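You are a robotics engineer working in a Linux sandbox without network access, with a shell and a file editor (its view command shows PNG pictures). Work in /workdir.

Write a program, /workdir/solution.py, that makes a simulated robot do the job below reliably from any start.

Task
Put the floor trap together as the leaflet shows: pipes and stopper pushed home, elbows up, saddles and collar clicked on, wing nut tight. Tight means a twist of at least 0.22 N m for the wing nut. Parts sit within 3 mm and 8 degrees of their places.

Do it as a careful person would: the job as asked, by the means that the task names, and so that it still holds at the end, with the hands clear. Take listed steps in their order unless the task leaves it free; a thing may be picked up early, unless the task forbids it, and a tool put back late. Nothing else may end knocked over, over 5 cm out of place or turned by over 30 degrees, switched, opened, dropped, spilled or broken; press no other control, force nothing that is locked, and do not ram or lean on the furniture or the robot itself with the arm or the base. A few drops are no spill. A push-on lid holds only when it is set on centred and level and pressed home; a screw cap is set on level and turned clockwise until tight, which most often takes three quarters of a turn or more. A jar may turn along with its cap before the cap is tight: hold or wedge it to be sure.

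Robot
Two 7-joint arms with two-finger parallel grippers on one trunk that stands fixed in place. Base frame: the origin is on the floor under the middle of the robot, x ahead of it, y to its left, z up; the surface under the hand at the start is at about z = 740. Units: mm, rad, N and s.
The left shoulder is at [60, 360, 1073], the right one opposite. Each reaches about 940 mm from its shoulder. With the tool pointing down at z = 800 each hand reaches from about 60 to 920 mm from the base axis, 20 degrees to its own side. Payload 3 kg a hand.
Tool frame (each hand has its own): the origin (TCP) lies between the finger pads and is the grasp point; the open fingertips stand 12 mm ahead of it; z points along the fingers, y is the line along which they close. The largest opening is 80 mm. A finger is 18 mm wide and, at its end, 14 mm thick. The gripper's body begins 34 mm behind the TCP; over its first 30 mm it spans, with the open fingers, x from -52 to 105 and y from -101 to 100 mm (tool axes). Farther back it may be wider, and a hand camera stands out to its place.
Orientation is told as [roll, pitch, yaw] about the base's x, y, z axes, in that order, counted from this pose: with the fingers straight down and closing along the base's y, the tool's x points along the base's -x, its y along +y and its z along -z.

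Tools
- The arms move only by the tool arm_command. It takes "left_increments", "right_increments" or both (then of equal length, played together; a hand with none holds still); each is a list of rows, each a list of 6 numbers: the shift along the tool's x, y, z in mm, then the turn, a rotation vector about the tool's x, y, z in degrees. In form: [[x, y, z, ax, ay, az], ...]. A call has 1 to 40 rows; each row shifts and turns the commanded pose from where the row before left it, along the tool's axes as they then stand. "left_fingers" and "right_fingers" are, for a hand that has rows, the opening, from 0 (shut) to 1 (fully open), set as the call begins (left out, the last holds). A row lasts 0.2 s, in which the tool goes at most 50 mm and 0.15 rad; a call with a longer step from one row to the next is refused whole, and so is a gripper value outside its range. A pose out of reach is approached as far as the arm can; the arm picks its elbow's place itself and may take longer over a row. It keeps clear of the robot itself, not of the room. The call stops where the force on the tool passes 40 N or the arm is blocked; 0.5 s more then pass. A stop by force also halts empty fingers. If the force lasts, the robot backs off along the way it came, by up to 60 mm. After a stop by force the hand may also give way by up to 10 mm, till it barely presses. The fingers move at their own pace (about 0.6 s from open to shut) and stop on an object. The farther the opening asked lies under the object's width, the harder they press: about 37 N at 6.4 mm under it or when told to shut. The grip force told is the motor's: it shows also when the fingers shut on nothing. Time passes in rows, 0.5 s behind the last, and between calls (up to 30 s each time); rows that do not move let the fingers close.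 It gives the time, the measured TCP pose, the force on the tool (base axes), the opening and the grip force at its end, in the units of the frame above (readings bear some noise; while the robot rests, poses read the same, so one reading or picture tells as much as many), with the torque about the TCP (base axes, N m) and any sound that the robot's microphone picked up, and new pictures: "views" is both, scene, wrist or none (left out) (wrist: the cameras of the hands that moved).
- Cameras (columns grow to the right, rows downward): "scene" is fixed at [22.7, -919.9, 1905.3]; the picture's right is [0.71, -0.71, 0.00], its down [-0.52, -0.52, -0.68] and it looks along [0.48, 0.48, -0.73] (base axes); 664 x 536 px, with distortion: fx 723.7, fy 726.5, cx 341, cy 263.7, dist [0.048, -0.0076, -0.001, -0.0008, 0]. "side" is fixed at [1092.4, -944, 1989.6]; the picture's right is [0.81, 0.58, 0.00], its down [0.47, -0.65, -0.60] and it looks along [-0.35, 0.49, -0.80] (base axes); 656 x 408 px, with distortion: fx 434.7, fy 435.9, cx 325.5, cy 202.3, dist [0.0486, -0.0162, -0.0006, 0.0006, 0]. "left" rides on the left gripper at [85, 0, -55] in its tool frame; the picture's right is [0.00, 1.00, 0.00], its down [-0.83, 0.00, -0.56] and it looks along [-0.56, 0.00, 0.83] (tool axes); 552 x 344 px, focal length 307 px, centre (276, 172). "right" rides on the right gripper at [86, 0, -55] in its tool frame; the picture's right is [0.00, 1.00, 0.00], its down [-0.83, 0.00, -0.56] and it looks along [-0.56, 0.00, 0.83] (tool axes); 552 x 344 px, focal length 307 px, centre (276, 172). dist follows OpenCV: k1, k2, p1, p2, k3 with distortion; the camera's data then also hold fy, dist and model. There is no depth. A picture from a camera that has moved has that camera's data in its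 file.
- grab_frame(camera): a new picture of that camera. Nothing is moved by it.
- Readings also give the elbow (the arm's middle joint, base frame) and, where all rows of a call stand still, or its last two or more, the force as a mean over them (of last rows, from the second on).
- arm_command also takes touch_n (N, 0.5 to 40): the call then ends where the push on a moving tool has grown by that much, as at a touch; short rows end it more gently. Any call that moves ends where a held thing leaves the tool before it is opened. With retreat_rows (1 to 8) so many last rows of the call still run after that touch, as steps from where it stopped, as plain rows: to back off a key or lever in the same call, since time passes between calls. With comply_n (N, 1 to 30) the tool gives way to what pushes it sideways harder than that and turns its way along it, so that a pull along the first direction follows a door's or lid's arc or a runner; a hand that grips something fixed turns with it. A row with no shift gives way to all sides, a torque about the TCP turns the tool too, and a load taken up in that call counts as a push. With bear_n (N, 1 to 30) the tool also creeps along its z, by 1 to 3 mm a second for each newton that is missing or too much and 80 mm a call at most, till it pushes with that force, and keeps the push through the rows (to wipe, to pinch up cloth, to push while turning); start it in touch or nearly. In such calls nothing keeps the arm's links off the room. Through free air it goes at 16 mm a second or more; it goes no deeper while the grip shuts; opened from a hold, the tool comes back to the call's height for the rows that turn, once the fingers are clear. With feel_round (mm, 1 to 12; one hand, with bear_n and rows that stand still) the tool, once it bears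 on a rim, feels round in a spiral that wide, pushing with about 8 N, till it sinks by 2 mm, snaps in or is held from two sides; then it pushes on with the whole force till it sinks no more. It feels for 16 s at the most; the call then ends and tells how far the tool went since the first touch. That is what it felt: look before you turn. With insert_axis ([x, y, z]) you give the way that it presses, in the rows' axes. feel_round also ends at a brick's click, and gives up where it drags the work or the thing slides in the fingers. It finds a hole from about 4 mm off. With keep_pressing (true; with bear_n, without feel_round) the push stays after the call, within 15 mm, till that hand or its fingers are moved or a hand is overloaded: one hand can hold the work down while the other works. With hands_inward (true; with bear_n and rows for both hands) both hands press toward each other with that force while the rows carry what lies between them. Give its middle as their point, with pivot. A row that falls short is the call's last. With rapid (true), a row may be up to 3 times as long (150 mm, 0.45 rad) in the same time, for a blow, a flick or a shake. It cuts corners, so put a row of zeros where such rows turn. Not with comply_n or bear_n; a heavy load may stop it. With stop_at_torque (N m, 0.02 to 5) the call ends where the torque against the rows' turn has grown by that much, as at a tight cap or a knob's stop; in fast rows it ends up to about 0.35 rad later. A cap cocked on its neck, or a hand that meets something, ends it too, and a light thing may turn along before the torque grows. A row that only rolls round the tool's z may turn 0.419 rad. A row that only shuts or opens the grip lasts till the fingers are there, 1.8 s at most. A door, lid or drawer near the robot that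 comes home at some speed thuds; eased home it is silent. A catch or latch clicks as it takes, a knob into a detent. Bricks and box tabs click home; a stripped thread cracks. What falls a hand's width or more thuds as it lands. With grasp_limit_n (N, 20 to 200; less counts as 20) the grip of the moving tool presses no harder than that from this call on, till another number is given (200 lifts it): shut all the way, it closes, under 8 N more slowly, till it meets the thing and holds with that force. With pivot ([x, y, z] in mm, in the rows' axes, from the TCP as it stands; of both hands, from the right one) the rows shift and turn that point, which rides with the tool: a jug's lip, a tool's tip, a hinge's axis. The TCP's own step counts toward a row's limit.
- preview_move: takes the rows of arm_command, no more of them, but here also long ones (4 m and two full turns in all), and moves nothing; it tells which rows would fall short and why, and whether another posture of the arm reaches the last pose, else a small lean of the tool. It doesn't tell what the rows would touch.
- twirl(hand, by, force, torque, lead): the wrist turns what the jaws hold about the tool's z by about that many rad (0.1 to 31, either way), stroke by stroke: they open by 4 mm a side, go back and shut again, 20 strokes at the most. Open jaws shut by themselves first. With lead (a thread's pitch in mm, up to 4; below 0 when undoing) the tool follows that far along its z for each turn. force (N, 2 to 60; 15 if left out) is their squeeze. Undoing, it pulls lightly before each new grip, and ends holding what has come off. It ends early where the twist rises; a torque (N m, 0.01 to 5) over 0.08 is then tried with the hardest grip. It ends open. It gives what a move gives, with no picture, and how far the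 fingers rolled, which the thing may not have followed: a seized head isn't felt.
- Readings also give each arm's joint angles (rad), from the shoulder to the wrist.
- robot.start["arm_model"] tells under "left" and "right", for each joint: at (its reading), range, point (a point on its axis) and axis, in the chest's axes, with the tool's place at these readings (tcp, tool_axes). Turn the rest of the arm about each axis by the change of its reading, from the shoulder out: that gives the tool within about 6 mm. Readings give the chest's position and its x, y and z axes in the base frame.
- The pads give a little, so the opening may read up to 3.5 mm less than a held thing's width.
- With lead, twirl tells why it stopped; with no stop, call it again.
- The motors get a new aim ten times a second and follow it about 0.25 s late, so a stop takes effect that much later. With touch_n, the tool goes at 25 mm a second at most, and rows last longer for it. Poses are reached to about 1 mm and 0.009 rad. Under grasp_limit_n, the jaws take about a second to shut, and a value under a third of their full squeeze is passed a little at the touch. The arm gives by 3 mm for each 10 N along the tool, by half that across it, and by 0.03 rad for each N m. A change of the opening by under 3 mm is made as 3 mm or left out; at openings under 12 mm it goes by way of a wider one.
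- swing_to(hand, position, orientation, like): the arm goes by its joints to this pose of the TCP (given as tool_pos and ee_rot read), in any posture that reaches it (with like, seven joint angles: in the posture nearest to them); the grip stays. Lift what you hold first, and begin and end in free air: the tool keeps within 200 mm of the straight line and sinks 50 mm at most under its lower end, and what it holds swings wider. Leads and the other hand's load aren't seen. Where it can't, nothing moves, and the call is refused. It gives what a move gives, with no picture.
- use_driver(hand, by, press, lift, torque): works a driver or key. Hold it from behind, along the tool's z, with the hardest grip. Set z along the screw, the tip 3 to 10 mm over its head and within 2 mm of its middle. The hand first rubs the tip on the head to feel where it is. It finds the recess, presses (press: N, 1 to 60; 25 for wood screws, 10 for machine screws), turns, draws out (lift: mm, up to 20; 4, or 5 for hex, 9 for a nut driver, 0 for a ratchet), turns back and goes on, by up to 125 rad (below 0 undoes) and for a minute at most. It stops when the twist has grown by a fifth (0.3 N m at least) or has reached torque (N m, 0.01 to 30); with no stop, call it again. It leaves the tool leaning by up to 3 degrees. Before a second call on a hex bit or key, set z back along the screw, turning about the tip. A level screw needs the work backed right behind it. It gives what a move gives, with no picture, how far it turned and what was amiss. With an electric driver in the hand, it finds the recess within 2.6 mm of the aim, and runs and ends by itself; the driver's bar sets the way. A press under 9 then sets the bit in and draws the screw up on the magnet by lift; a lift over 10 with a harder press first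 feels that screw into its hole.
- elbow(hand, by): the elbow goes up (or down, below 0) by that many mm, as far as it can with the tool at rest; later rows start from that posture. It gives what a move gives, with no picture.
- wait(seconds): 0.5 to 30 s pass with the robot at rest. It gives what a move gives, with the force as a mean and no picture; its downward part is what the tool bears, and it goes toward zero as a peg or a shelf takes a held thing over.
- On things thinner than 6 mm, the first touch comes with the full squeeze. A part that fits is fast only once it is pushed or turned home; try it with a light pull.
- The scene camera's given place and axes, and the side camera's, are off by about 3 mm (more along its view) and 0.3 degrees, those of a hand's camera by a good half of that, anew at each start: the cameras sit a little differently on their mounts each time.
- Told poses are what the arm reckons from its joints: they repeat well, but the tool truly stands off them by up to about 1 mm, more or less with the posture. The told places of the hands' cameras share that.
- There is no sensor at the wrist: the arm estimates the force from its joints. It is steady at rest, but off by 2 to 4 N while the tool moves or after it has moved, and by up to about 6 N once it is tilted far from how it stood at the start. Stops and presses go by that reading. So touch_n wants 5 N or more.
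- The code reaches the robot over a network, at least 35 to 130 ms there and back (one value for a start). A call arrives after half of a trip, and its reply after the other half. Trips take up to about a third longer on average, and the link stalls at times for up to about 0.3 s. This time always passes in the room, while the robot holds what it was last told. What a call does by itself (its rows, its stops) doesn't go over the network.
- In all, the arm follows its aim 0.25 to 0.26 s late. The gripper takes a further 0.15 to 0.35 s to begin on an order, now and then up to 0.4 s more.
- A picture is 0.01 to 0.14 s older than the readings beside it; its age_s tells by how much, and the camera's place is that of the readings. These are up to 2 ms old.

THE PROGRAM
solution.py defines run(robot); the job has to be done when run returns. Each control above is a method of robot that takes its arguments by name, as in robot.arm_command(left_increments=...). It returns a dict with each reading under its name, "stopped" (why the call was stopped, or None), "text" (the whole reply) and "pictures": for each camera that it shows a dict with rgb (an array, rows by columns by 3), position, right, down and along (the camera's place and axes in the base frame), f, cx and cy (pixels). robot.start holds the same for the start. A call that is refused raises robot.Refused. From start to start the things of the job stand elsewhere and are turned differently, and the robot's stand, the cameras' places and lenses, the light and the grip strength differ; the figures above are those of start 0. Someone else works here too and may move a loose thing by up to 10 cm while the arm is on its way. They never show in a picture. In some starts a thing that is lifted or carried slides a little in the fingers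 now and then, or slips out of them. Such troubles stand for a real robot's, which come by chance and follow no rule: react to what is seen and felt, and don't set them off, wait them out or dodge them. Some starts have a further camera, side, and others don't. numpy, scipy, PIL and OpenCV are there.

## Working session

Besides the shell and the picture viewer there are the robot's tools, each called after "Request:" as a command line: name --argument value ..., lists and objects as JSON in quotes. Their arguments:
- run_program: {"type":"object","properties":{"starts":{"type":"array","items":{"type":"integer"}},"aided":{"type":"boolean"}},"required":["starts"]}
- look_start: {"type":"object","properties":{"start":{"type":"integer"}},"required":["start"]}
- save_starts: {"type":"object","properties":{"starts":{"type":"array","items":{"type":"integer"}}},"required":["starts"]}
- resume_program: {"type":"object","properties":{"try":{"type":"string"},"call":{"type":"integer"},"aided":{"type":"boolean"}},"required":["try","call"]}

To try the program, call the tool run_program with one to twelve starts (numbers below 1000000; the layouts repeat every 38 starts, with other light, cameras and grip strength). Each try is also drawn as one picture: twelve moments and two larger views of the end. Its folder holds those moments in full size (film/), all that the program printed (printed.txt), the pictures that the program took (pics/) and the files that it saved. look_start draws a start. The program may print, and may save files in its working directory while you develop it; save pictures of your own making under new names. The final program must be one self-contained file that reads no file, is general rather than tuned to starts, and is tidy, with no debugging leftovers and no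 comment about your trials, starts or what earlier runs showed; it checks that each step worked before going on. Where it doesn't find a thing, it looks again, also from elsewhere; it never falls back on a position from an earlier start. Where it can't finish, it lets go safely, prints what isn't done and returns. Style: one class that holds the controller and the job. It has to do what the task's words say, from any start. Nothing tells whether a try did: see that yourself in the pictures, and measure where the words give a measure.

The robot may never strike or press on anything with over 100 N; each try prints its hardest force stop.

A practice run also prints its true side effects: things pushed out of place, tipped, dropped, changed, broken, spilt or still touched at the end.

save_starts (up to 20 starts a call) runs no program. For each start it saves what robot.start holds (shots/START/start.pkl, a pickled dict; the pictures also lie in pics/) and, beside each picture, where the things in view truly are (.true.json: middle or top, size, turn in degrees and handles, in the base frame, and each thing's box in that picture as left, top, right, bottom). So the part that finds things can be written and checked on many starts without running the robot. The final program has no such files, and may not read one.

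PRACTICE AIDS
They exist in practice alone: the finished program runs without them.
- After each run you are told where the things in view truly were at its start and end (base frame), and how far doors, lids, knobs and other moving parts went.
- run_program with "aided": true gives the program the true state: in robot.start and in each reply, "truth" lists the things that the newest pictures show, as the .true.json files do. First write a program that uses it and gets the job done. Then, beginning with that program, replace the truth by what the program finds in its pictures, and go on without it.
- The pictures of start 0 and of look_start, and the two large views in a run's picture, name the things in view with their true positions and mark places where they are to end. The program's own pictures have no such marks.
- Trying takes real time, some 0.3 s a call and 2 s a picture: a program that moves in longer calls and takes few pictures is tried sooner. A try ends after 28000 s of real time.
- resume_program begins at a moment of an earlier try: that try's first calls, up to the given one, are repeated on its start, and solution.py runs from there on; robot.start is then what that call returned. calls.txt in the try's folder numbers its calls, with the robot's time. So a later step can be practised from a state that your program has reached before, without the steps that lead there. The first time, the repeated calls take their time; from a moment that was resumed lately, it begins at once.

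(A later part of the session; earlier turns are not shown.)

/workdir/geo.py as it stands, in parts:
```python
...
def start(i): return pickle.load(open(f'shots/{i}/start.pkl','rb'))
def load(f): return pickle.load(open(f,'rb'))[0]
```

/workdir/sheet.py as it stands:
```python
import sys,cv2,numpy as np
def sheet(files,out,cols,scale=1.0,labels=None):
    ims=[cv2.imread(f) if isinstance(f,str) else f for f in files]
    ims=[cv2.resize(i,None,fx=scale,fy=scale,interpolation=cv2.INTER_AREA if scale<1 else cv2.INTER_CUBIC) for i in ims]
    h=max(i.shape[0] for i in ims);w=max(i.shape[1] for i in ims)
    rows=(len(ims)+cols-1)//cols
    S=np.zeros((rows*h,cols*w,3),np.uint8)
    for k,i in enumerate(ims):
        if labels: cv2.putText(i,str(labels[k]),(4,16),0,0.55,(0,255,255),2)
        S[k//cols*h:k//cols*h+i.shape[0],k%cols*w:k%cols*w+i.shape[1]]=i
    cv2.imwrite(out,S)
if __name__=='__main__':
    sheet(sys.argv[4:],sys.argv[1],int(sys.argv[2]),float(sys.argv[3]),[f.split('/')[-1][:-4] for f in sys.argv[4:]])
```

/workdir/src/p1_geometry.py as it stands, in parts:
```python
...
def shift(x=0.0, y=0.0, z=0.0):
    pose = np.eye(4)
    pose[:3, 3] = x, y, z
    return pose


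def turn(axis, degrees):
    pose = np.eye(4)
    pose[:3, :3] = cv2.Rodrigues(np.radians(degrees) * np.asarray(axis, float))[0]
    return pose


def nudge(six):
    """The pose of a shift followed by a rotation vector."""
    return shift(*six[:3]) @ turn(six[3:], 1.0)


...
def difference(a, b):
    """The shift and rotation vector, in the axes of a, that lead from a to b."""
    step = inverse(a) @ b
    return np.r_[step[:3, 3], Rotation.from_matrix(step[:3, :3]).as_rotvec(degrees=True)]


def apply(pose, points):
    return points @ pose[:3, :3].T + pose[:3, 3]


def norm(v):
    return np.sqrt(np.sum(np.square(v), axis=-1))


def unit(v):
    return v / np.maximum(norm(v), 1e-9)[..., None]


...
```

```bash
cd /workdir; cat > src/p2_arm.py <<'E'


# ---------------------------------------------------------------- the arm and the hand

DOWN = np.diag([-1.0, 1.0, -1.0, 1.0])  # the tool with its fingers straight down
PAD = 4.0  # the middle of the pads lies this far ahead of the TCP


def arm_chain(start, hand):
    model, chest = start["arm_model"][hand], np.eye(4)
    chest[:3, :3], chest[:3, 3] = np.transpose(start["chest axes"]), start["chest position"]
    tool = shift(*model["tcp"])
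    tool[:3, :3] = Rotation.from_matrix(np.transpose(model["tool_axes"])).as_matrix()
    return Record(at=np.array(model["at"]), limits=np.array(model["range"]), tool=chest @ tool,
                  points=apply(chest, np.array(model["point"])), axes=unit(np.array(model["axis"])) @ chest[:3, :3].T)


def forward(chain, joints):
    """For rows of joint angles: the tool's poses, and a point on each joint's axis and that axis."""
    count = len(joints)
    vectors = (joints - chain.at)[:, :, None] * chain.axes
    turns = Rotation.from_rotvec(vectors.reshape(-1, 3)).as_matrix().reshape(count, 7, 3, 3)
    steps = np.tile(np.eye(4), (count, 7, 1, 1))
    steps[..., :3, :3], steps[..., :3, 3] = turns, chain.points - np.einsum("nkij,kj->nki", turns, chain.points)
    for k in range(1, 7):
        steps[:, k] = steps[:, k - 1] @ steps[:, k]
    points = np.einsum("nkij,kj->nki", steps[..., :3, :3], chain.points) + steps[..., :3, 3]
    return steps[:, 6] @ chain.tool, points, np.einsum("nkij,kj->nki", steps[..., :3, :3], chain.axes)


def postures(chain, tools):
    """Joint angles, with the elbow up, for each of the tool's poses, and whether they reach it with room to spare."""
    tools = np.asarray(tools)
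    joints = np.tile([0.0, 0.5, 0.0, 1.7, 0.0, 0.9, 0.0], (len(tools), 1))
    away = tools[:, :3, 3] - 150 * tools[:, :3, 2] - chain.points[0]
    joints[:, 0] = np.arctan2(away[:, 1], away[:, 0]) * np.sign(chain.axes[0, 2])
    free = [0, 1, 3, 4, 5, 6]
    for step in range(22):
        now, points, axes = forward(chain, joints)
        twist = Rotation.from_matrix(tools[:, :3, :3] @ now[:, :3, :3].transpose(0, 2, 1))
        if step == 0:
            quaternion = twist.as_quat()
            joints[:, 6] = 2 * np.arctan2(np.sum(quaternion[:, :3] * axes[:, 6], 1), quaternion[:, 3])
            continue
        error = np.c_[(tools[:, :3, 3] - now[:, :3, 3]) / 300, twist.as_rotvec()]
        jacobian = np.concatenate([np.cross(axes, now[:, None, :3, 3] - points) / 300, axes], 2)[:, free]
        normal = jacobian @ jacobian.transpose(0, 2, 1) + (1e-4 + 0.1 * norm(error) ** 2)[:, None, None] * np.eye(6)
        joints[:, free] += np.linalg.solve(normal, jacobian @ error[..., None])[..., 0]
        joints[:, 3] = np.maximum(joints[:, 3], 0.55)
    middle = chain.limits[6].mean()
    joints[:, 6] = (joints[:, 6] - middle + np.pi) % (2 * np.pi) - np.pi + middle
    spare = np.minimum(joints - chain.limits[:, 0], chain.limits[:, 1] - joints).min(1)
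    return joints, (norm(error) < 3e-3) & (spare > 0.1) & (joints[:, 3] > 0.68) & (joints[:, 5] > 0.22)
E
cat > dev.py <<'E'

import pickle
np.set_printoptions(precision=2,suppress=True,linewidth=200)
def ori(yaw=0,pitch=0,roll=0): return turn(Z,yaw)@turn(Y,pitch)@turn(X,roll)@DOWN
def grip(c,closing,approach):
    T=np.eye(4);T[:3,1]=unit(np.array(closing,float));T[:3,2]=unit(np.array(approach,float));T[:3,0]=np.cross(T[:3,1],T[:3,2]);T[:3,3]=c;return T@shift(z=-PAD)
class Dev:
    def __init__(s,robot,h):
        s.r=robot;s.last=dict(robot.start);s.h=h
        st=pickle.load(open('/workdir/shots/0/start.pkl','rb'));s.ch={k:arm_chain(st,k) for k in('left','right')};s.aims={k:s.pose(k) for k in s.ch}
    @property
    def aim(s): return s.aims[s.h]
    def pose(s,h=None):
        h=h or s.h;T=shift(*s.last[h+'_tool_pos']);T[:3,:3]=Rotation.from_euler('xyz',s.last[h+'_ee_rot']).as_matrix();return T@DOWN
    def done(s,r,T,tag):
        s.last.update(r);h=s.h;e=difference(T,s.pose());e[:3]=T[:3,:3]@e[:3]
        s.aims[h]=s.pose() if r['stopped'] or 'out of reach' in r['text'] else T
        x=' | '.join(l for l in r['text'].split('\n') if not l.startswith(('clock','left','right_','right j','chest','pictures','stops so','stopped')))
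        if tag or r['stopped'] or x: print(tag,np.array(r[h+'_tool_pos']),'e',e.round(1),'F',np.array(r[h+'_wrist_force']),'w',r[h+'_gripper_width'],r[h+'_gripper_force'],(r['stopped'] or '')[:90],x[:260])
        return r
    def line(s,T,tag='',step=25,w=None,still=0,**k):
        a=s.aim;d=difference(a,T);n=max(1,int(np.ceil(max(norm(d[:3])/step,norm(d[3:])/6))))
        P=[a@nudge(d*i/n) for i in range(n+1)]
        rows=[difference(p,q).tolist() for p,q in zip(P,P[1:])]+[[0.]*6]*still
        if w is not None: k[s.h+'_fingers']=w/80
        return s.done(s.r.arm_command(**{s.h+'_increments':rows},**k),T,tag)
    def rel(s,v,tag='',**k): return s.line(shift(*v)@s.aim,tag,**k)
    def fingers(s,w,tag=''): return s.line(s.aim,tag,w=w,still=3)
    def swing(s,T,tag=''):
        q,ok=postures(s.ch[s.h],[T])
        if not ok[0]: print('IK?',q)
        return s.done(s.r.swing_to(hand=s.h,position=T[:3,3].tolist(),orientation=Rotation.from_matrix((T@DOWN)[:3,:3]).as_euler('xyz').tolist(),like=q[0].tolist()),T,tag)
    def via(s,T,z,tag=''):
        s.rel([0,0,max(0,z-s.aim[2,3])]);s.swing(shift(z=max(0,z-T[2,3]))@T);s.line(T,tag)
    def snap(s,name,cam=None):
        cam=cam or s.h;pic=s.r.grab_frame(camera=cam)['pictures'][cam]
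        pickle.dump((pic,{k:v for k,v in s.last.items() if k not in('pictures','arm_model')},None),open(name+'.pkl','wb'));cv2.imwrite(name+'.png',pic['rgb'][::-1,::-1,::-1] if cam in s.ch else pic['rgb'][...,::-1])
    def pick(s,T,w,z=960):
        s.fingers(w);s.via(T@shift(z=-40),z);s.line(T,step=10);s.fingers(0,'grip')
TRAP=shift(694.8,-80.17,752)
E
cat src/p1_geometry.py src/p2_arm.py dev.py > solution.py; cat >> solution.py <<'E'
def run(robot):
    d=Dev(robot,'left');d.swing(shift(400,450,1050)@ori());d.h='right'
    G=grip([0,0,80.5],Y*-1,-Z)
    d.pick(shift(779.1,-355.4,744.2)@turn(Y,2.1)@G,48);d.snap('b0');d.line(d.aim@shift(z=-30),step=10)
    d.via(TRAP@shift(24,0,107)@G,1030,'above');d.snap('b1')
    for i in range(3): d.rel([0,0,-4],'in',step=2,touch_n=8)
    d.line(TRAP@shift(24,0,56)@G,'in',step=5,touch_n=8);d.snap('b2');d.fingers(44,'open');d.snap('b3');d.rel([0,0,60]);d.snap('b4')
    # saddle
    a=np.radians(20);G=grip([1,0,52],Y,[np.cos(a),0,-np.sin(a)])
    if G[2,0]<0: G=G@turn(Z,180)
    d.pick(shift(544.6,-514.1,748.3)@turn(Z,-84.1)@turn(Y,91)@shift(-4,0,1)@G,46,1020);G=shift(-4,0,1)@G;d.rel([0,0,60]);d.snap('s0')
    S=shift(560,-470,740)@turn(Z,90)
    d.via(shift(z=6)@S@G,900);d.rel([0,0,-8],'set',step=2,touch_n=6);d.fingers(46,'open');d.line(d.aim@shift(z=-40));d.snap('s1')
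    G=grip([0,0,53],Y,turn(Y,15)[:3,:3]@-Z)
    if G[0,0]<0: G=G@turn(Z,180)
    d.pick(S@turn(Z,180)@G,46,900);d.rel([0,0,40]);d.snap('s2')
    S=TRAP@turn(Z,-72)@shift(103,0,3)
    d.via(shift(z=25)@S@G,1000,'above');d.snap('s3')
    for i in range(16):
        r=d.rel([0,0,-2 if i>3 else -3],'in')
        if r['right_wrist_force'][2]>33 or r['stopped']: break
    d.snap('s4');d.line(d.pose());d.fingers(46,'open');d.line(d.aim@shift(z=-40));d.snap('s5')
    # collar
    a=np.radians(115);rad=np.array([np.cos(a),np.sin(a),0]);tan=np.cross(Z,rad)
    G=grip(55.2*rad+[0,0,35],rad,-Z*np.cos(.5)-tan*np.sin(.5))
    d.pick(shift(938.2,-484.9,740)@G,30,1000);d.rel([-10,0,50]);d.snap('c0')
    d.via(TRAP@shift(z=110)@G,1000 if 0 else 985,'above');d.snap('c1')
    for i in range(14):
        r=d.rel([0,0,-2],'in')
        if r['right_wrist_force'][2]>25 or r['stopped']: break
    d.snap('c2');d.line(d.pose());d.fingers(25,'open');d.rel([0,0,50]);d.snap('c3');d.snap('c4','side')
E
cat > last.sh <<'E'
ls -d runs/*_start* | sort | tail -${1:-1}
E
```

```text
(no output)
```

Request:
run_program --starts '[0]'

```text
start 0: the program ran to its end; ended at 122 s after 102 calls; force stops 0; side effects: none; picture: runs/009_start0/film.png
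truly, at the start (base frame, mm): test bung middle [559.0, 162.0, 756.0], turned 79.0 degrees; test bung middle [852.0, 9.0, 756.0], turned -167.0 degrees; test bung middle [668.0, 167.0, 756.0], turned -107.0 degrees; siphon baffle middle [782.0, -355.0, 787.0], turned -90.0 degrees; sealing lid middle [676.0, -575.0, 752.0], turned 77.0 degrees; inlet branch middle [571.0, 292.0, 777.0], turned 179.0 degrees; pipe saddle middle [548.0, -542.0, 748.0], turned -84.0 degrees; inlet branch middle [653.0, 303.0, 777.0], turned 173.0 degrees; pipe saddle middle [807.0, -554.0, 748.0], turned 20.0 degrees; inlet branch middle [730.0, 283.0, 777.0], turned -178.0 degrees; pipe saddle middle [860.0, -169.0, 748.0], turned 36.0 degrees; blanking stopper middle [832.0, 193.0, 763.0], turned 178.0 degrees; outlet pipe middle [818.0, 295.0, 772.0], turned -180.0 degrees; riser collar middle [939.0, -485.0, 759.0], turned 171.0 degrees; wing nut middle [564.0, -389.0, 750.0], turned 14.0 degrees
truly, at the end (base frame, mm): test bung middle [559.0, 162.0, 756.0], turned 79.0 degrees; test bung middle [852.0, 9.0, 756.0], turned -167.0 degrees; test bung middle [668.0, 167.0, 756.0], turned -107.0 degrees; siphon baffle middle [719.0, -81.0, 830.0], turned -90.0 degrees; sealing lid middle [676.0, -575.0, 752.0], turned 77.0 degrees; inlet branch middle [571.0, 292.0, 777.0], turned 179.0 degrees; pipe saddle middle [727.0, -178.0, 784.0], turned -72.0 degrees; inlet branch middle [653.0, 303.0, 777.0], turned 173.0 degrees; pipe saddle middle [807.0, -554.0, 748.0], turned 20.0 degrees; inlet branch middle [730.0, 283.0, 777.0], turned -178.0 degrees; pipe saddle middle [860.0, -169.0, 748.0], turned 36.0 degrees; blanking stopper middle [832.0, 193.0, 763.0], turned 178.0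 degrees; outlet pipe middle [818.0, 295.0, 772.0], turned -180.0 degrees; riser collar middle [695.0, -80.0, 869.0], turned 170.0 degrees; wing nut middle [564.0, -389.0, 750.0], turned 14.0 degrees; leaflet middle [1028.0, -122.0, 873.0], turned -91.0 degrees
0.1] F [ 0.7 -2.2  0.9] w 27.4 36.5  
in [ 727.2 -179.9  817.7] e [ 0.3 -0.8  0.8 -0.1  0.3 -0.1] F [ 2.  -2.9  0.2] w 27.2 36.5  
in [ 727.4 -180.   816.1] e [ 0.5 -0.9  1.2 -0.1  0.3 -0.1] F [ 2.1 -2.2  0.2] w 27.2 36.9  
in [ 727.2 -180.1  813.4] e [ 0.3 -1.   0.5 -0.   0.3 -0. ] F [ 1.6 -1.   0.9] w 27.2 36.5  
in [ 727.3 -180.1  813.4] e [ 0.4 -1.   2.5 -0.   0.2 -0. ] F [ 0.7 -1.2  3.3] w 27.2 36.6  
in [ 727.5 -180.   813.3] e [ 0.6 -0.9  4.4 -0.1  0.2 -0. ] F [-1.1 -1.4  6.8] w 27.2 36.6  
in [ 727.6 -179.6  813.2] e [ 0.7 -0.5  6.3 -0.1  0.2 -0. ] F [-2.3 -1.8 10.6] w 27.2 36.4  
in [ 728.  -179.6  813.1] e [ 1.1 -0.5  8.2 -0.2  0.2 -0. ] F [-4.1 -2.4 14.8] w 27.2 36.4  
in [ 727.9 -180.5  812.1] e [ 1.  -1.4  9.2 -0.1 -0.  -0. ] F [-3.2 -3.  15.4] w 27.4 36.4  heard: snap
in [ 727.9 -180.5  812.1] e [ 1.  -1.4 11.2 -0.1 -0.  -0. ] F [-5.2 -3.6 19.6] w 27.2 36.7  
open [ 727.9 -180.5  812.2] e [-0.   0.   0.1  0.   0.   0. ] F [-0.4  0.5 -0.9] w 46.2 0.0  
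grip [ 912.7 -436.1  778.6] e [-0.4 -0.4  0.1 -0.2  0.2 -0.2] F [0.6 0.7 0.4] w 5.8 37.2  
above [670.3 -30.9 901.3] e [ 0.6  0.1  0.8 -0.1 -0.3  0.2] F [-0.6  0.2 -0.4] w 5.8 37.2  
in [670.1 -31.2 898.6] e [ 0.4 -0.2  0.1 -0.1 -0.2  0.2] F [-1.3  0.5 -0.2] w 5.8 37.1  
in [670.1 -31.  896.3] e [ 0.4 -0.  -0.2 -0.1 -0.2  0.2] F [-1.3  0.4 -1.4] w 5.8 37.0  
in [670.  -31.  894.1] e [ 0.3 -0.  -0.4 -0.1 -0.1  0.2] F [-1.4  0.6 -1. ] w 5.8 37.0  
in [669.9 -30.9 892.7] e [ 0.2  0.1  0.2 -0.1 -0.2  0.2] F [-1.5  0.1 -1. ] w 5.8 36.6  
in [670.2 -31.  890.4] e [ 0.5 -0.  -0.1 -0.1 -0.2  0.3] F [-0.7  0.3  0.2] w 5.8 36.5  
in [670.1 -31.1 889.2] e [ 0.4 -0.1  0.7 -0.  -0.1  0.2] F [-1.2 -0.4  1.4] w 5.8 36.9  
in [670.1 -31.1 889.1] e [ 0.4 -0.1  2.6  0.1 -0.1  0.2] F [-1.3 -0.6  3.6] w 5.8 36.8  
in [670.1 -31.1 888.5] e [ 0.4 -0.1  4.   0.2 -0.2  0.2] F [-1.8 -0.5  6.2] w 5.8 37.0  
in [670.2 -31.  888. ] e [ 0.5 -0.   5.5  0.2 -0.2  0.2] F [-2.1 -0.8 10.2] w 5.8 37.1  
in [670.2 -31.  888. ] e [ 0.5 -0.   7.5  0.1 -0.3  0.2] F [-1.2 -0.5 13.6] w 5.8 36.0  
in [670.2 -30.9 888. ] e [ 0.5  0.1  9.5  0.1 -0.3  0.2] F [-2.  -0.6 16.9] w 5.8 37.0  
in [670.2 -30.7 887.8] e [ 0.5  0.3 11.3  0.1 -0.5  0.2] F [-2.8 -1.1 20.2] w 5.8 37.3  
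in [670.2 -30.7 887.8] e [ 0.5  0.3 13.3  0.1 -0.6  0.2] F [-3.8 -1.9 23.8] w 5.8 36.9  
in [670.1 -30.6 887.8] e [ 0.4  0.4 15.3  0.1 -0.6  0.2] F [-4.8 -2.5 27.2] w 5.8 36.7  
open [670.  -30.6 887.4] e [-0.1  0.  -0.4  0.1 -0.1  0.1] F [-1.6  0.1 -0.5] w 24.8 0.1
```

```bash
cd /workdir; head -16 runs/009_start0/printed.txt | cut -c1-170; d=runs/009_start0; python3 sheet.py tmp/a.png 4 0.85 $d/b{0,1,2,3,4}.png $d/s{0,1,2,3,4,5}.png $d/c{0,1,2,3}.png
```

```text
grip [ 782.1 -355.2  828.7] e [-0.1  0.2  0.1  0.1  0.1 -0. ] F [-0.5 -0.4 -0.1] w 31.4 37.4  
above [719.2 -80.  943.9] e [ 0.4  0.2  0.4  0.2 -0.  -0.2] F [-0.8 -0.3 -0.5] w 31.4 37.1  
in [719.2 -80.3 939.7] e [ 0.4 -0.1  0.2  0.1 -0.1 -0.2] F [-1.1 -0.5 -0.7] w 31.4 36.9  
in [719.  -80.3 935.6] e [ 0.2 -0.1  0.1  0.1 -0.1 -0.2] F [-1.5  0.2 -1. ] w 31.4 37.4  
in [719.  -80.4 931.8] e [ 0.2 -0.2  0.3  0.1 -0.1 -0.2] F [-1.1  0.6 -0.9] w 31.4 37.0  
in [718.9 -79.8 892.5] e [ 0.1  0.4  0.   0.1 -0.1 -0.2] F [-1.5 -1.1 -0.1] w 31.4 37.1  
open [718.8 -79.7 892. ] e [ 0.   0.5 -0.5  0.1 -0.1 -0.2] F [-1.7 -0.8  0.1] w 44.3 0.0  
grip [ 550.2 -568.3  754.8] e [ 0.  -0.   0.7  0.2  0.  -0.1] F [-0.4  1.6  0.3] w 27.0 36.7  
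set [ 559.9 -477.2  796. ] e [-0.1 -0.4  3.6 -0.  -0.1  0.1] F [-0.4  1.4 -0.6] w 27.0 36.7 stopped in row 4 (right hand): the force on the tool changed by as much as was
open [ 559.9 -477.2  796. ] e [0. 0. 0. 0. 0. 0.] F [-0.4  1.4 -0.7] w 46.1 0.1  
grip [ 559.6 -470.9  797.5] e [-0.4  0.1  0.6 -0.   0.1 -0.1] F [-0.5  0.8  2.1] w 27.2 36.2  
above [ 727.  -178.6  837.2] e [ 0.1  0.5  0.3 -0.1  0.1  0.1] F [-0.4 -0.8 -0.7] w 27.2 36.7  
in [ 727.  -178.5  834.1] e [ 0.1  0.6  0.2 -0.1  0.1  0.1] F [-0.4  0.8 -0.6] w 27.2 36.6  
in [ 726.8 -178.7  831.4] e [-0.1  0.4  0.5 -0.1  0.1  0.1] F [-1.1  1.8 -0.9] w 27.2 36.9  
in [ 727.3 -179.2  828.5] e [ 0.4 -0.1  0.6 -0.2  0.2 -0. ] F [0.3 0.6 0.4] w 27.2 36.8  
in [ 727.7 -180.   825.4] e [ 0.8 -0.9  0.5 -0.1  0.2 -0. ] F [ 0.7 -0.2 -0.2] w 27.4 37.0  
```

View /workdir/tmp/a.png

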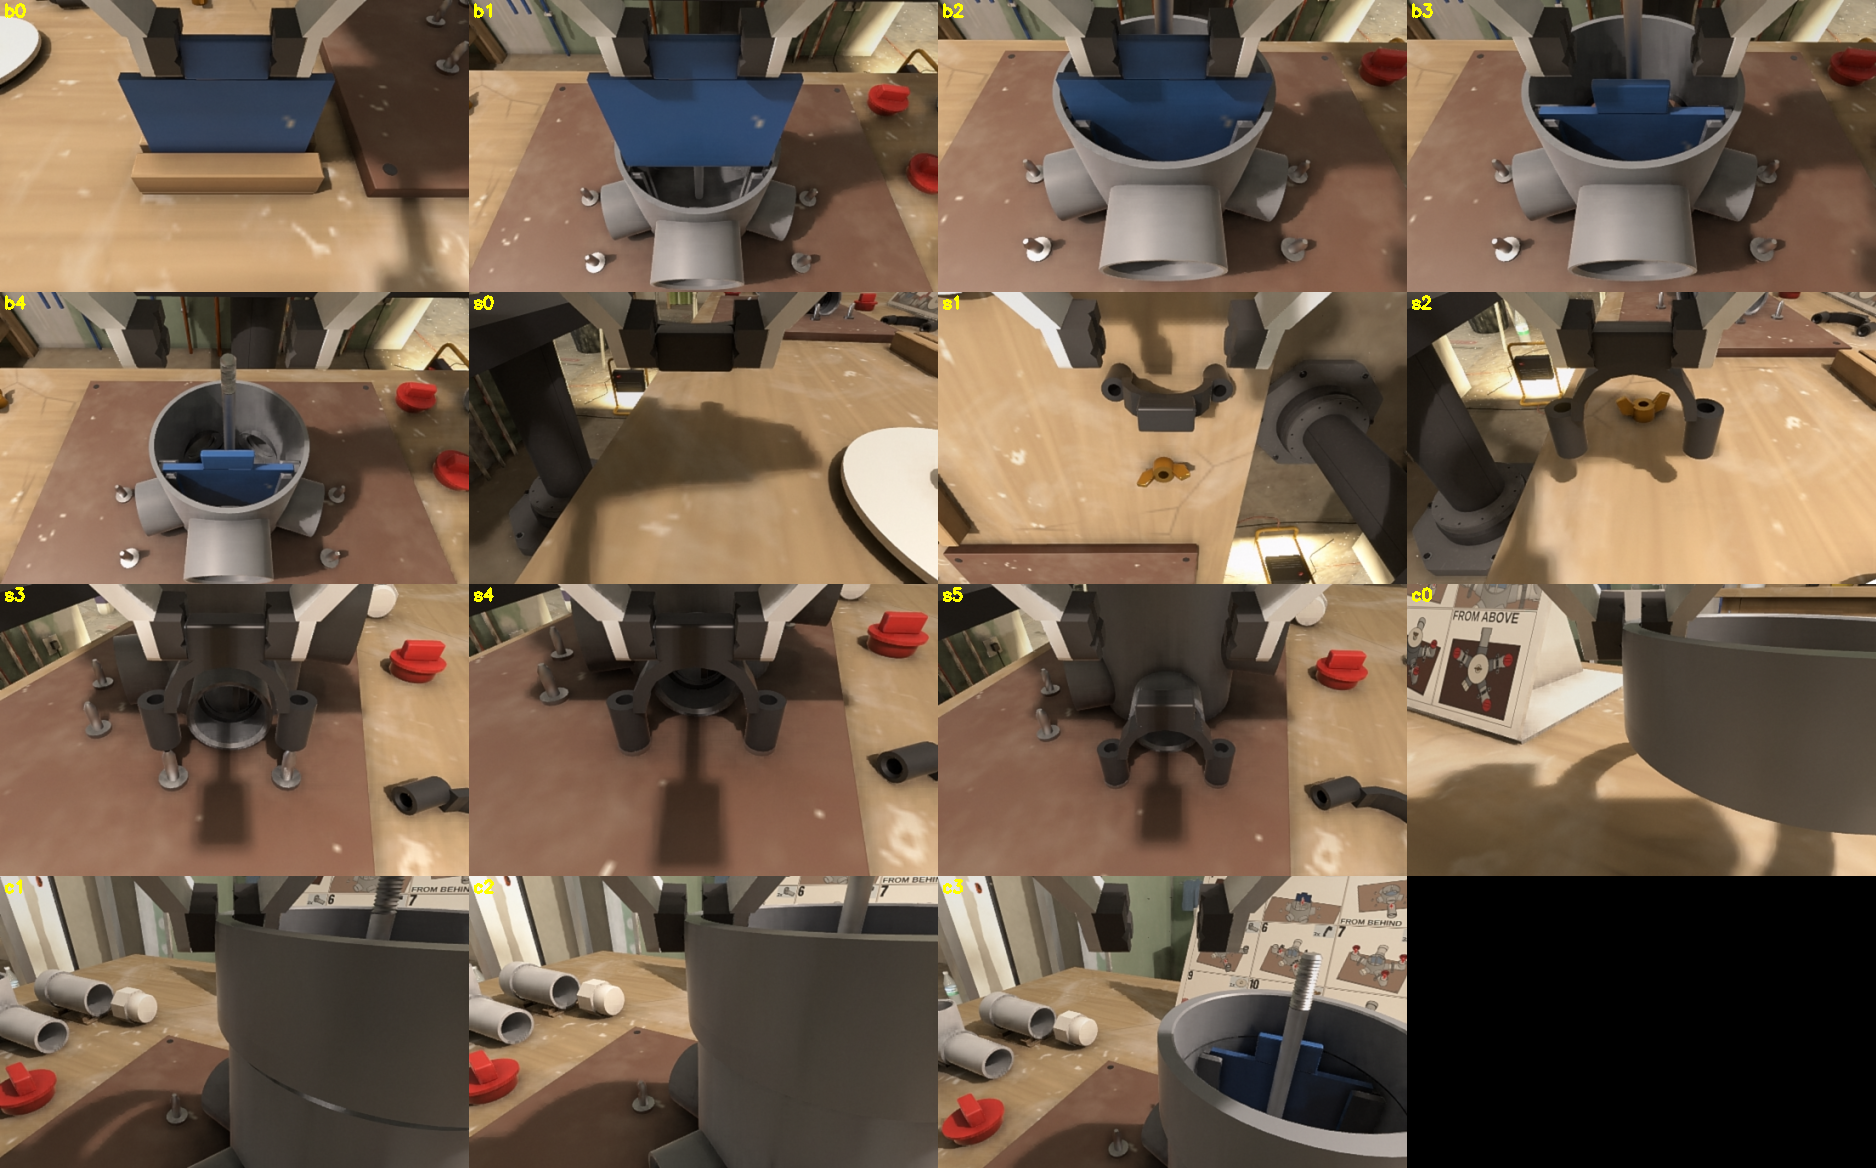

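```bash
cd /workdir; cat src/p1_geometry.py src/p2_arm.py dev.py > solution.py; cat >> solution.py <<'E'
def press(d,n,lim,v=(0,0,-2.5)):
    for i in range(n):
        r=d.rel(v,'in')
        if -np.dot(r[d.h+'_wrist_force'],unit(np.array(v)))>lim or r['stopped'] or 'heard' in r['text']: break
def run(robot):
    d=Dev(robot,'right')
    d.fingers(0)
    for az in (-65,180):
        a=np.radians(az);rad=np.array([np.cos(a),np.sin(a),0]);tan=np.cross(Z,rad)
        T=TRAP@grip(55.2*rad+[0,0,135+8+3],-tan,-Z)
        d.via(T,980,'over');press(d,9,33);d.rel([0,0,40])
    G=grip([0,0,21],Y,-Z)
    d.pick(shift(675.85,-575.45,740)@G,55,980);d.rel([0,0,30]);d.snap('l0')
    d.via(TRAP@shift(z=173)@G,1000,'above');d.snap('l1')
    d.rel([0,0,-38],'lid',step=3,touch_n=8);press(d,8,10);d.snap('l2');d.line(d.pose());d.fingers(50);d.rel([0,0,50]);d.snap('l3')
    G=grip([0,0,11],Y,-Z)
    d.pick(shift(563.53,-389.21,740)@turn(Z,14.18)@G,36,980);d.rel([0,0,30]);d.snap('n0')
    d.via(TRAP@shift(z=175)@turn(Z,240)@G,1000,'above');d.snap('n1')
    press(d,8,5,(0,0,-2));d.snap('n2')
    for i in range(5):
        d.line(d.aim@turn(Z,60)@shift(z=.3),'turn')
    d.snap('n3')
E
```

```text
(no output)
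```

Request:
resume_program --try "009_start0" --call 100

```text
start 0: the program ran to its end; ended at 221 s after 77 calls; force stops 0; side effects: ft nut is still touched; picture: runs/010_start0/film.png
truly, at the start (base frame, mm): test bung middle [559.0, 162.0, 756.0], turned 79.0 degrees; test bung middle [852.0, 9.0, 756.0], turned -167.0 degrees; test bung middle [668.0, 167.0, 756.0], turned -107.0 degrees; siphon baffle middle [782.0, -355.0, 787.0], turned -90.0 degrees; sealing lid middle [676.0, -575.0, 752.0], turned 77.0 degrees; inlet branch middle [571.0, 292.0, 777.0], turned 179.0 degrees; pipe saddle middle [548.0, -542.0, 748.0], turned -84.0 degrees; inlet branch middle [653.0, 303.0, 777.0], turned 173.0 degrees; pipe saddle middle [807.0, -554.0, 748.0], turned 20.0 degrees; inlet branch middle [730.0, 283.0, 777.0], turned -178.0 degrees; pipe saddle middle [860.0, -169.0, 748.0], turned 36.0 degrees; blanking stopper middle [832.0, 193.0, 763.0], turned 178.0 degrees; outlet pipe middle [818.0, 295.0, 772.0], turned -180.0 degrees; riser collar middle [939.0, -485.0, 759.0], turned 171.0 degrees; wing nut middle [564.0, -389.0, 750.0], turned 14.0 degrees
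truly, at the end (base frame, mm): test bung middle [559.0, 162.0, 756.0], turned 79.0 degrees; test bung middle [852.0, 9.0, 756.0], turned -167.0 degrees; test bung middle [668.0, 167.0, 756.0], turned -107.0 degrees; siphon baffle middle [719.0, -81.0, 830.0], turned -90.0 degrees; sealing lid middle [695.0, -80.0, 893.0], turned 77.0 degrees; inlet branch middle [571.0, 292.0, 777.0], turned 179.0 degrees; pipe saddle middle [727.0, -178.0, 784.0], turned -72.0 degrees; inlet branch middle [653.0, 303.0, 777.0], turned 173.0 degrees; pipe saddle middle [807.0, -554.0, 748.0], turned 20.0 degrees; inlet branch middle [730.0, 283.0, 777.0], turned -178.0 degrees; pipe saddle middle [860.0, -169.0, 748.0], turned 36.0 degrees; blanking stopper middle [832.0, 193.0, 763.0], turned 178.0 degrees; outlet pipe middle [818.0, 295.0, 772.0], turned -180.0 degrees; riser collar middle [695.0, -80.0, 868.0], turned 170.0 degrees; wing nut middle [695.0, -80.0, 922.0], turned -61.0 degrees; leaflet middle [1028.0, -122.0, 873.0], turned -91.0 degrees
e [ 0.   0.2 11.8  0.2 -0.4 -0.2] F [-9.1 -4.9 22.6] w 0.0 28.2  
in [639.8 -80.  898.8] e [ 0.2  0.2 14.3  0.1 -0.4 -0.2] F [-10.3  -5.8  25.9] w 0.0 29.4  
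in [639.8 -80.  898.8] e [ 0.2  0.2 16.8  0.1 -0.5 -0.2] F [-12.9  -6.8  32. ] w 0.0 28.6  
in [639.8 -80.  898.8] e [ 0.2  0.2 19.3  0.1 -0.5 -0.2] F [-14.4  -7.8  35.7] w 0.0 29.1  
grip [ 675.9 -575.5  764.8] e [ 0.  -0.  -0.2  0.   0.  -0.2] F [-0.7  0.3 -1.2] w 30.6 37.4  
above [694.8 -80.5 949.9] e [ 0.  -0.3 -0.1  0.1 -0.  -0.1] F [ 0.4 -0.8 -3. ] w 30.6 37.2  
lid [695.1 -80.  912. ] e [ 0.3  0.2  0.   0.1 -0.  -0.2] F [-0.9 -0.9 -1. ] w 30.6 36.9  
in [694.8 -80.1 909.5] e [ 0.   0.1  0.   0.1 -0.  -0.2] F [-0.2  0.3 -0.3] w 30.6 37.0  
in [694.9 -80.  907.4] e [ 0.1  0.2  0.4  0.1 -0.  -0.2] F [-0.4  0.4  0. ] w 30.6 36.6  
in [695.  -80.  906.2] e [ 0.2  0.2  1.7  0.   0.  -0.2] F [-0.6  0.6  0.9] w 30.6 36.9  
in [695.1 -80.  906.1] e [ 0.3  0.2  4.1  0.   0.  -0.2] F [-1.4  0.2  4.8] w 30.6 36.4  
in [694.8 -79.9 905. ] e [ 0.   0.3  5.5 -0.  -0.1 -0.2] F [-2.3  0.8  7.8] w 30.6 37.0  heard: snap
grip [ 563.5 -389.5  755.2] e [-0.  -0.3  0.2  0.2 -0.  -0.1] F [-0.9 -0.8 -0.7] w 17.0 36.7  
IK? [[ 0.42  0.51  0.    1.53 -0.    1.1  -3.77]]
above [694.7 -79.9 942.6] e [-0.1  0.3  0.6 -0.1 -0.1  0.1] F [-0.3  0.4 -0.9] w 17.0 37.7  
in [694.6 -80.1 940.3] e [-0.2  0.1  0.3 -0.1 -0.1  0.1] F [-0.1  0.3 -1.6] w 17.0 36.9  
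in [694.7 -79.9 937.5] e [-0.1  0.3 -0.5 -0.1 -0.2  0.1] F [-0.3 -0.8 -0.2] w 17.0 36.2  
in [694.7 -80.  936.6] e [-0.1  0.2  0.6 -0.1 -0.1  0.1] F [-0.2 -1.3  0. ] w 17.0 36.8  
in [694.9 -80.2 934.1] e [ 0.1 -0.   0.1 -0.1 -0.1  0.1] F [ 0.2 -1.1 -0.9] w 17.0 36.9  
in [694.9 -80.2 931.7] e [ 0.1 -0.  -0.3 -0.1 -0.2  0.1] F [-0.6 -0.7 -1.2] w 17.0 37.3  
in [695.1 -79.9 930.5] e [ 0.3  0.3  0.5 -0.1 -0.1  0.1] F [-0.5 -0.6 -1.5] w 17.0 37.4  
in [695.7 -80.4 927.9] e [ 0.9 -0.2 -0.1 -0.1 -0.2  0.1] F [ 1.4 -1.3 -3.7] w 17.0 36.7  
in [695.7 -80.4 927.9] e [ 0.9 -0.2  1.9 -0.1 -0.1  0.1] F [ 0.8 -3.   1. ] w 17.0 37.0  
turn [695.6 -80.4 927.7] e [ 0.8 -0.2  2.  -0.1  0.2 -0.1] F [ 1.7 -3.7  1.9] w 17.0 36.9  
turn [695.7 -80.4 927.6] e [ 0.9 -0.2  2.2  0.2  0.   0.1] F [ 2.2 -2.4 -0.1] w 17.0 36.9  
turn [695.7 -80.4 927.4] e [ 0.9 -0.2  2.3  0.2 -0.1 -0.1] F [ 2.2 -2.1  0.6] w 17.0 36.7  
turn [695.3 -80.2 927.3] e [ 0.5 -0.   2.5 -0.1 -0.3 -0.2] F [ 1.6 -2.5  1.3] w 17.0 37.0  
turn [695.4 -80.1 927.2] e [ 0.6  0.1  2.7 -0.1 -0.1 -0.1] F [ 5.5 -1.  -0.4] w 17.0 36.8
```

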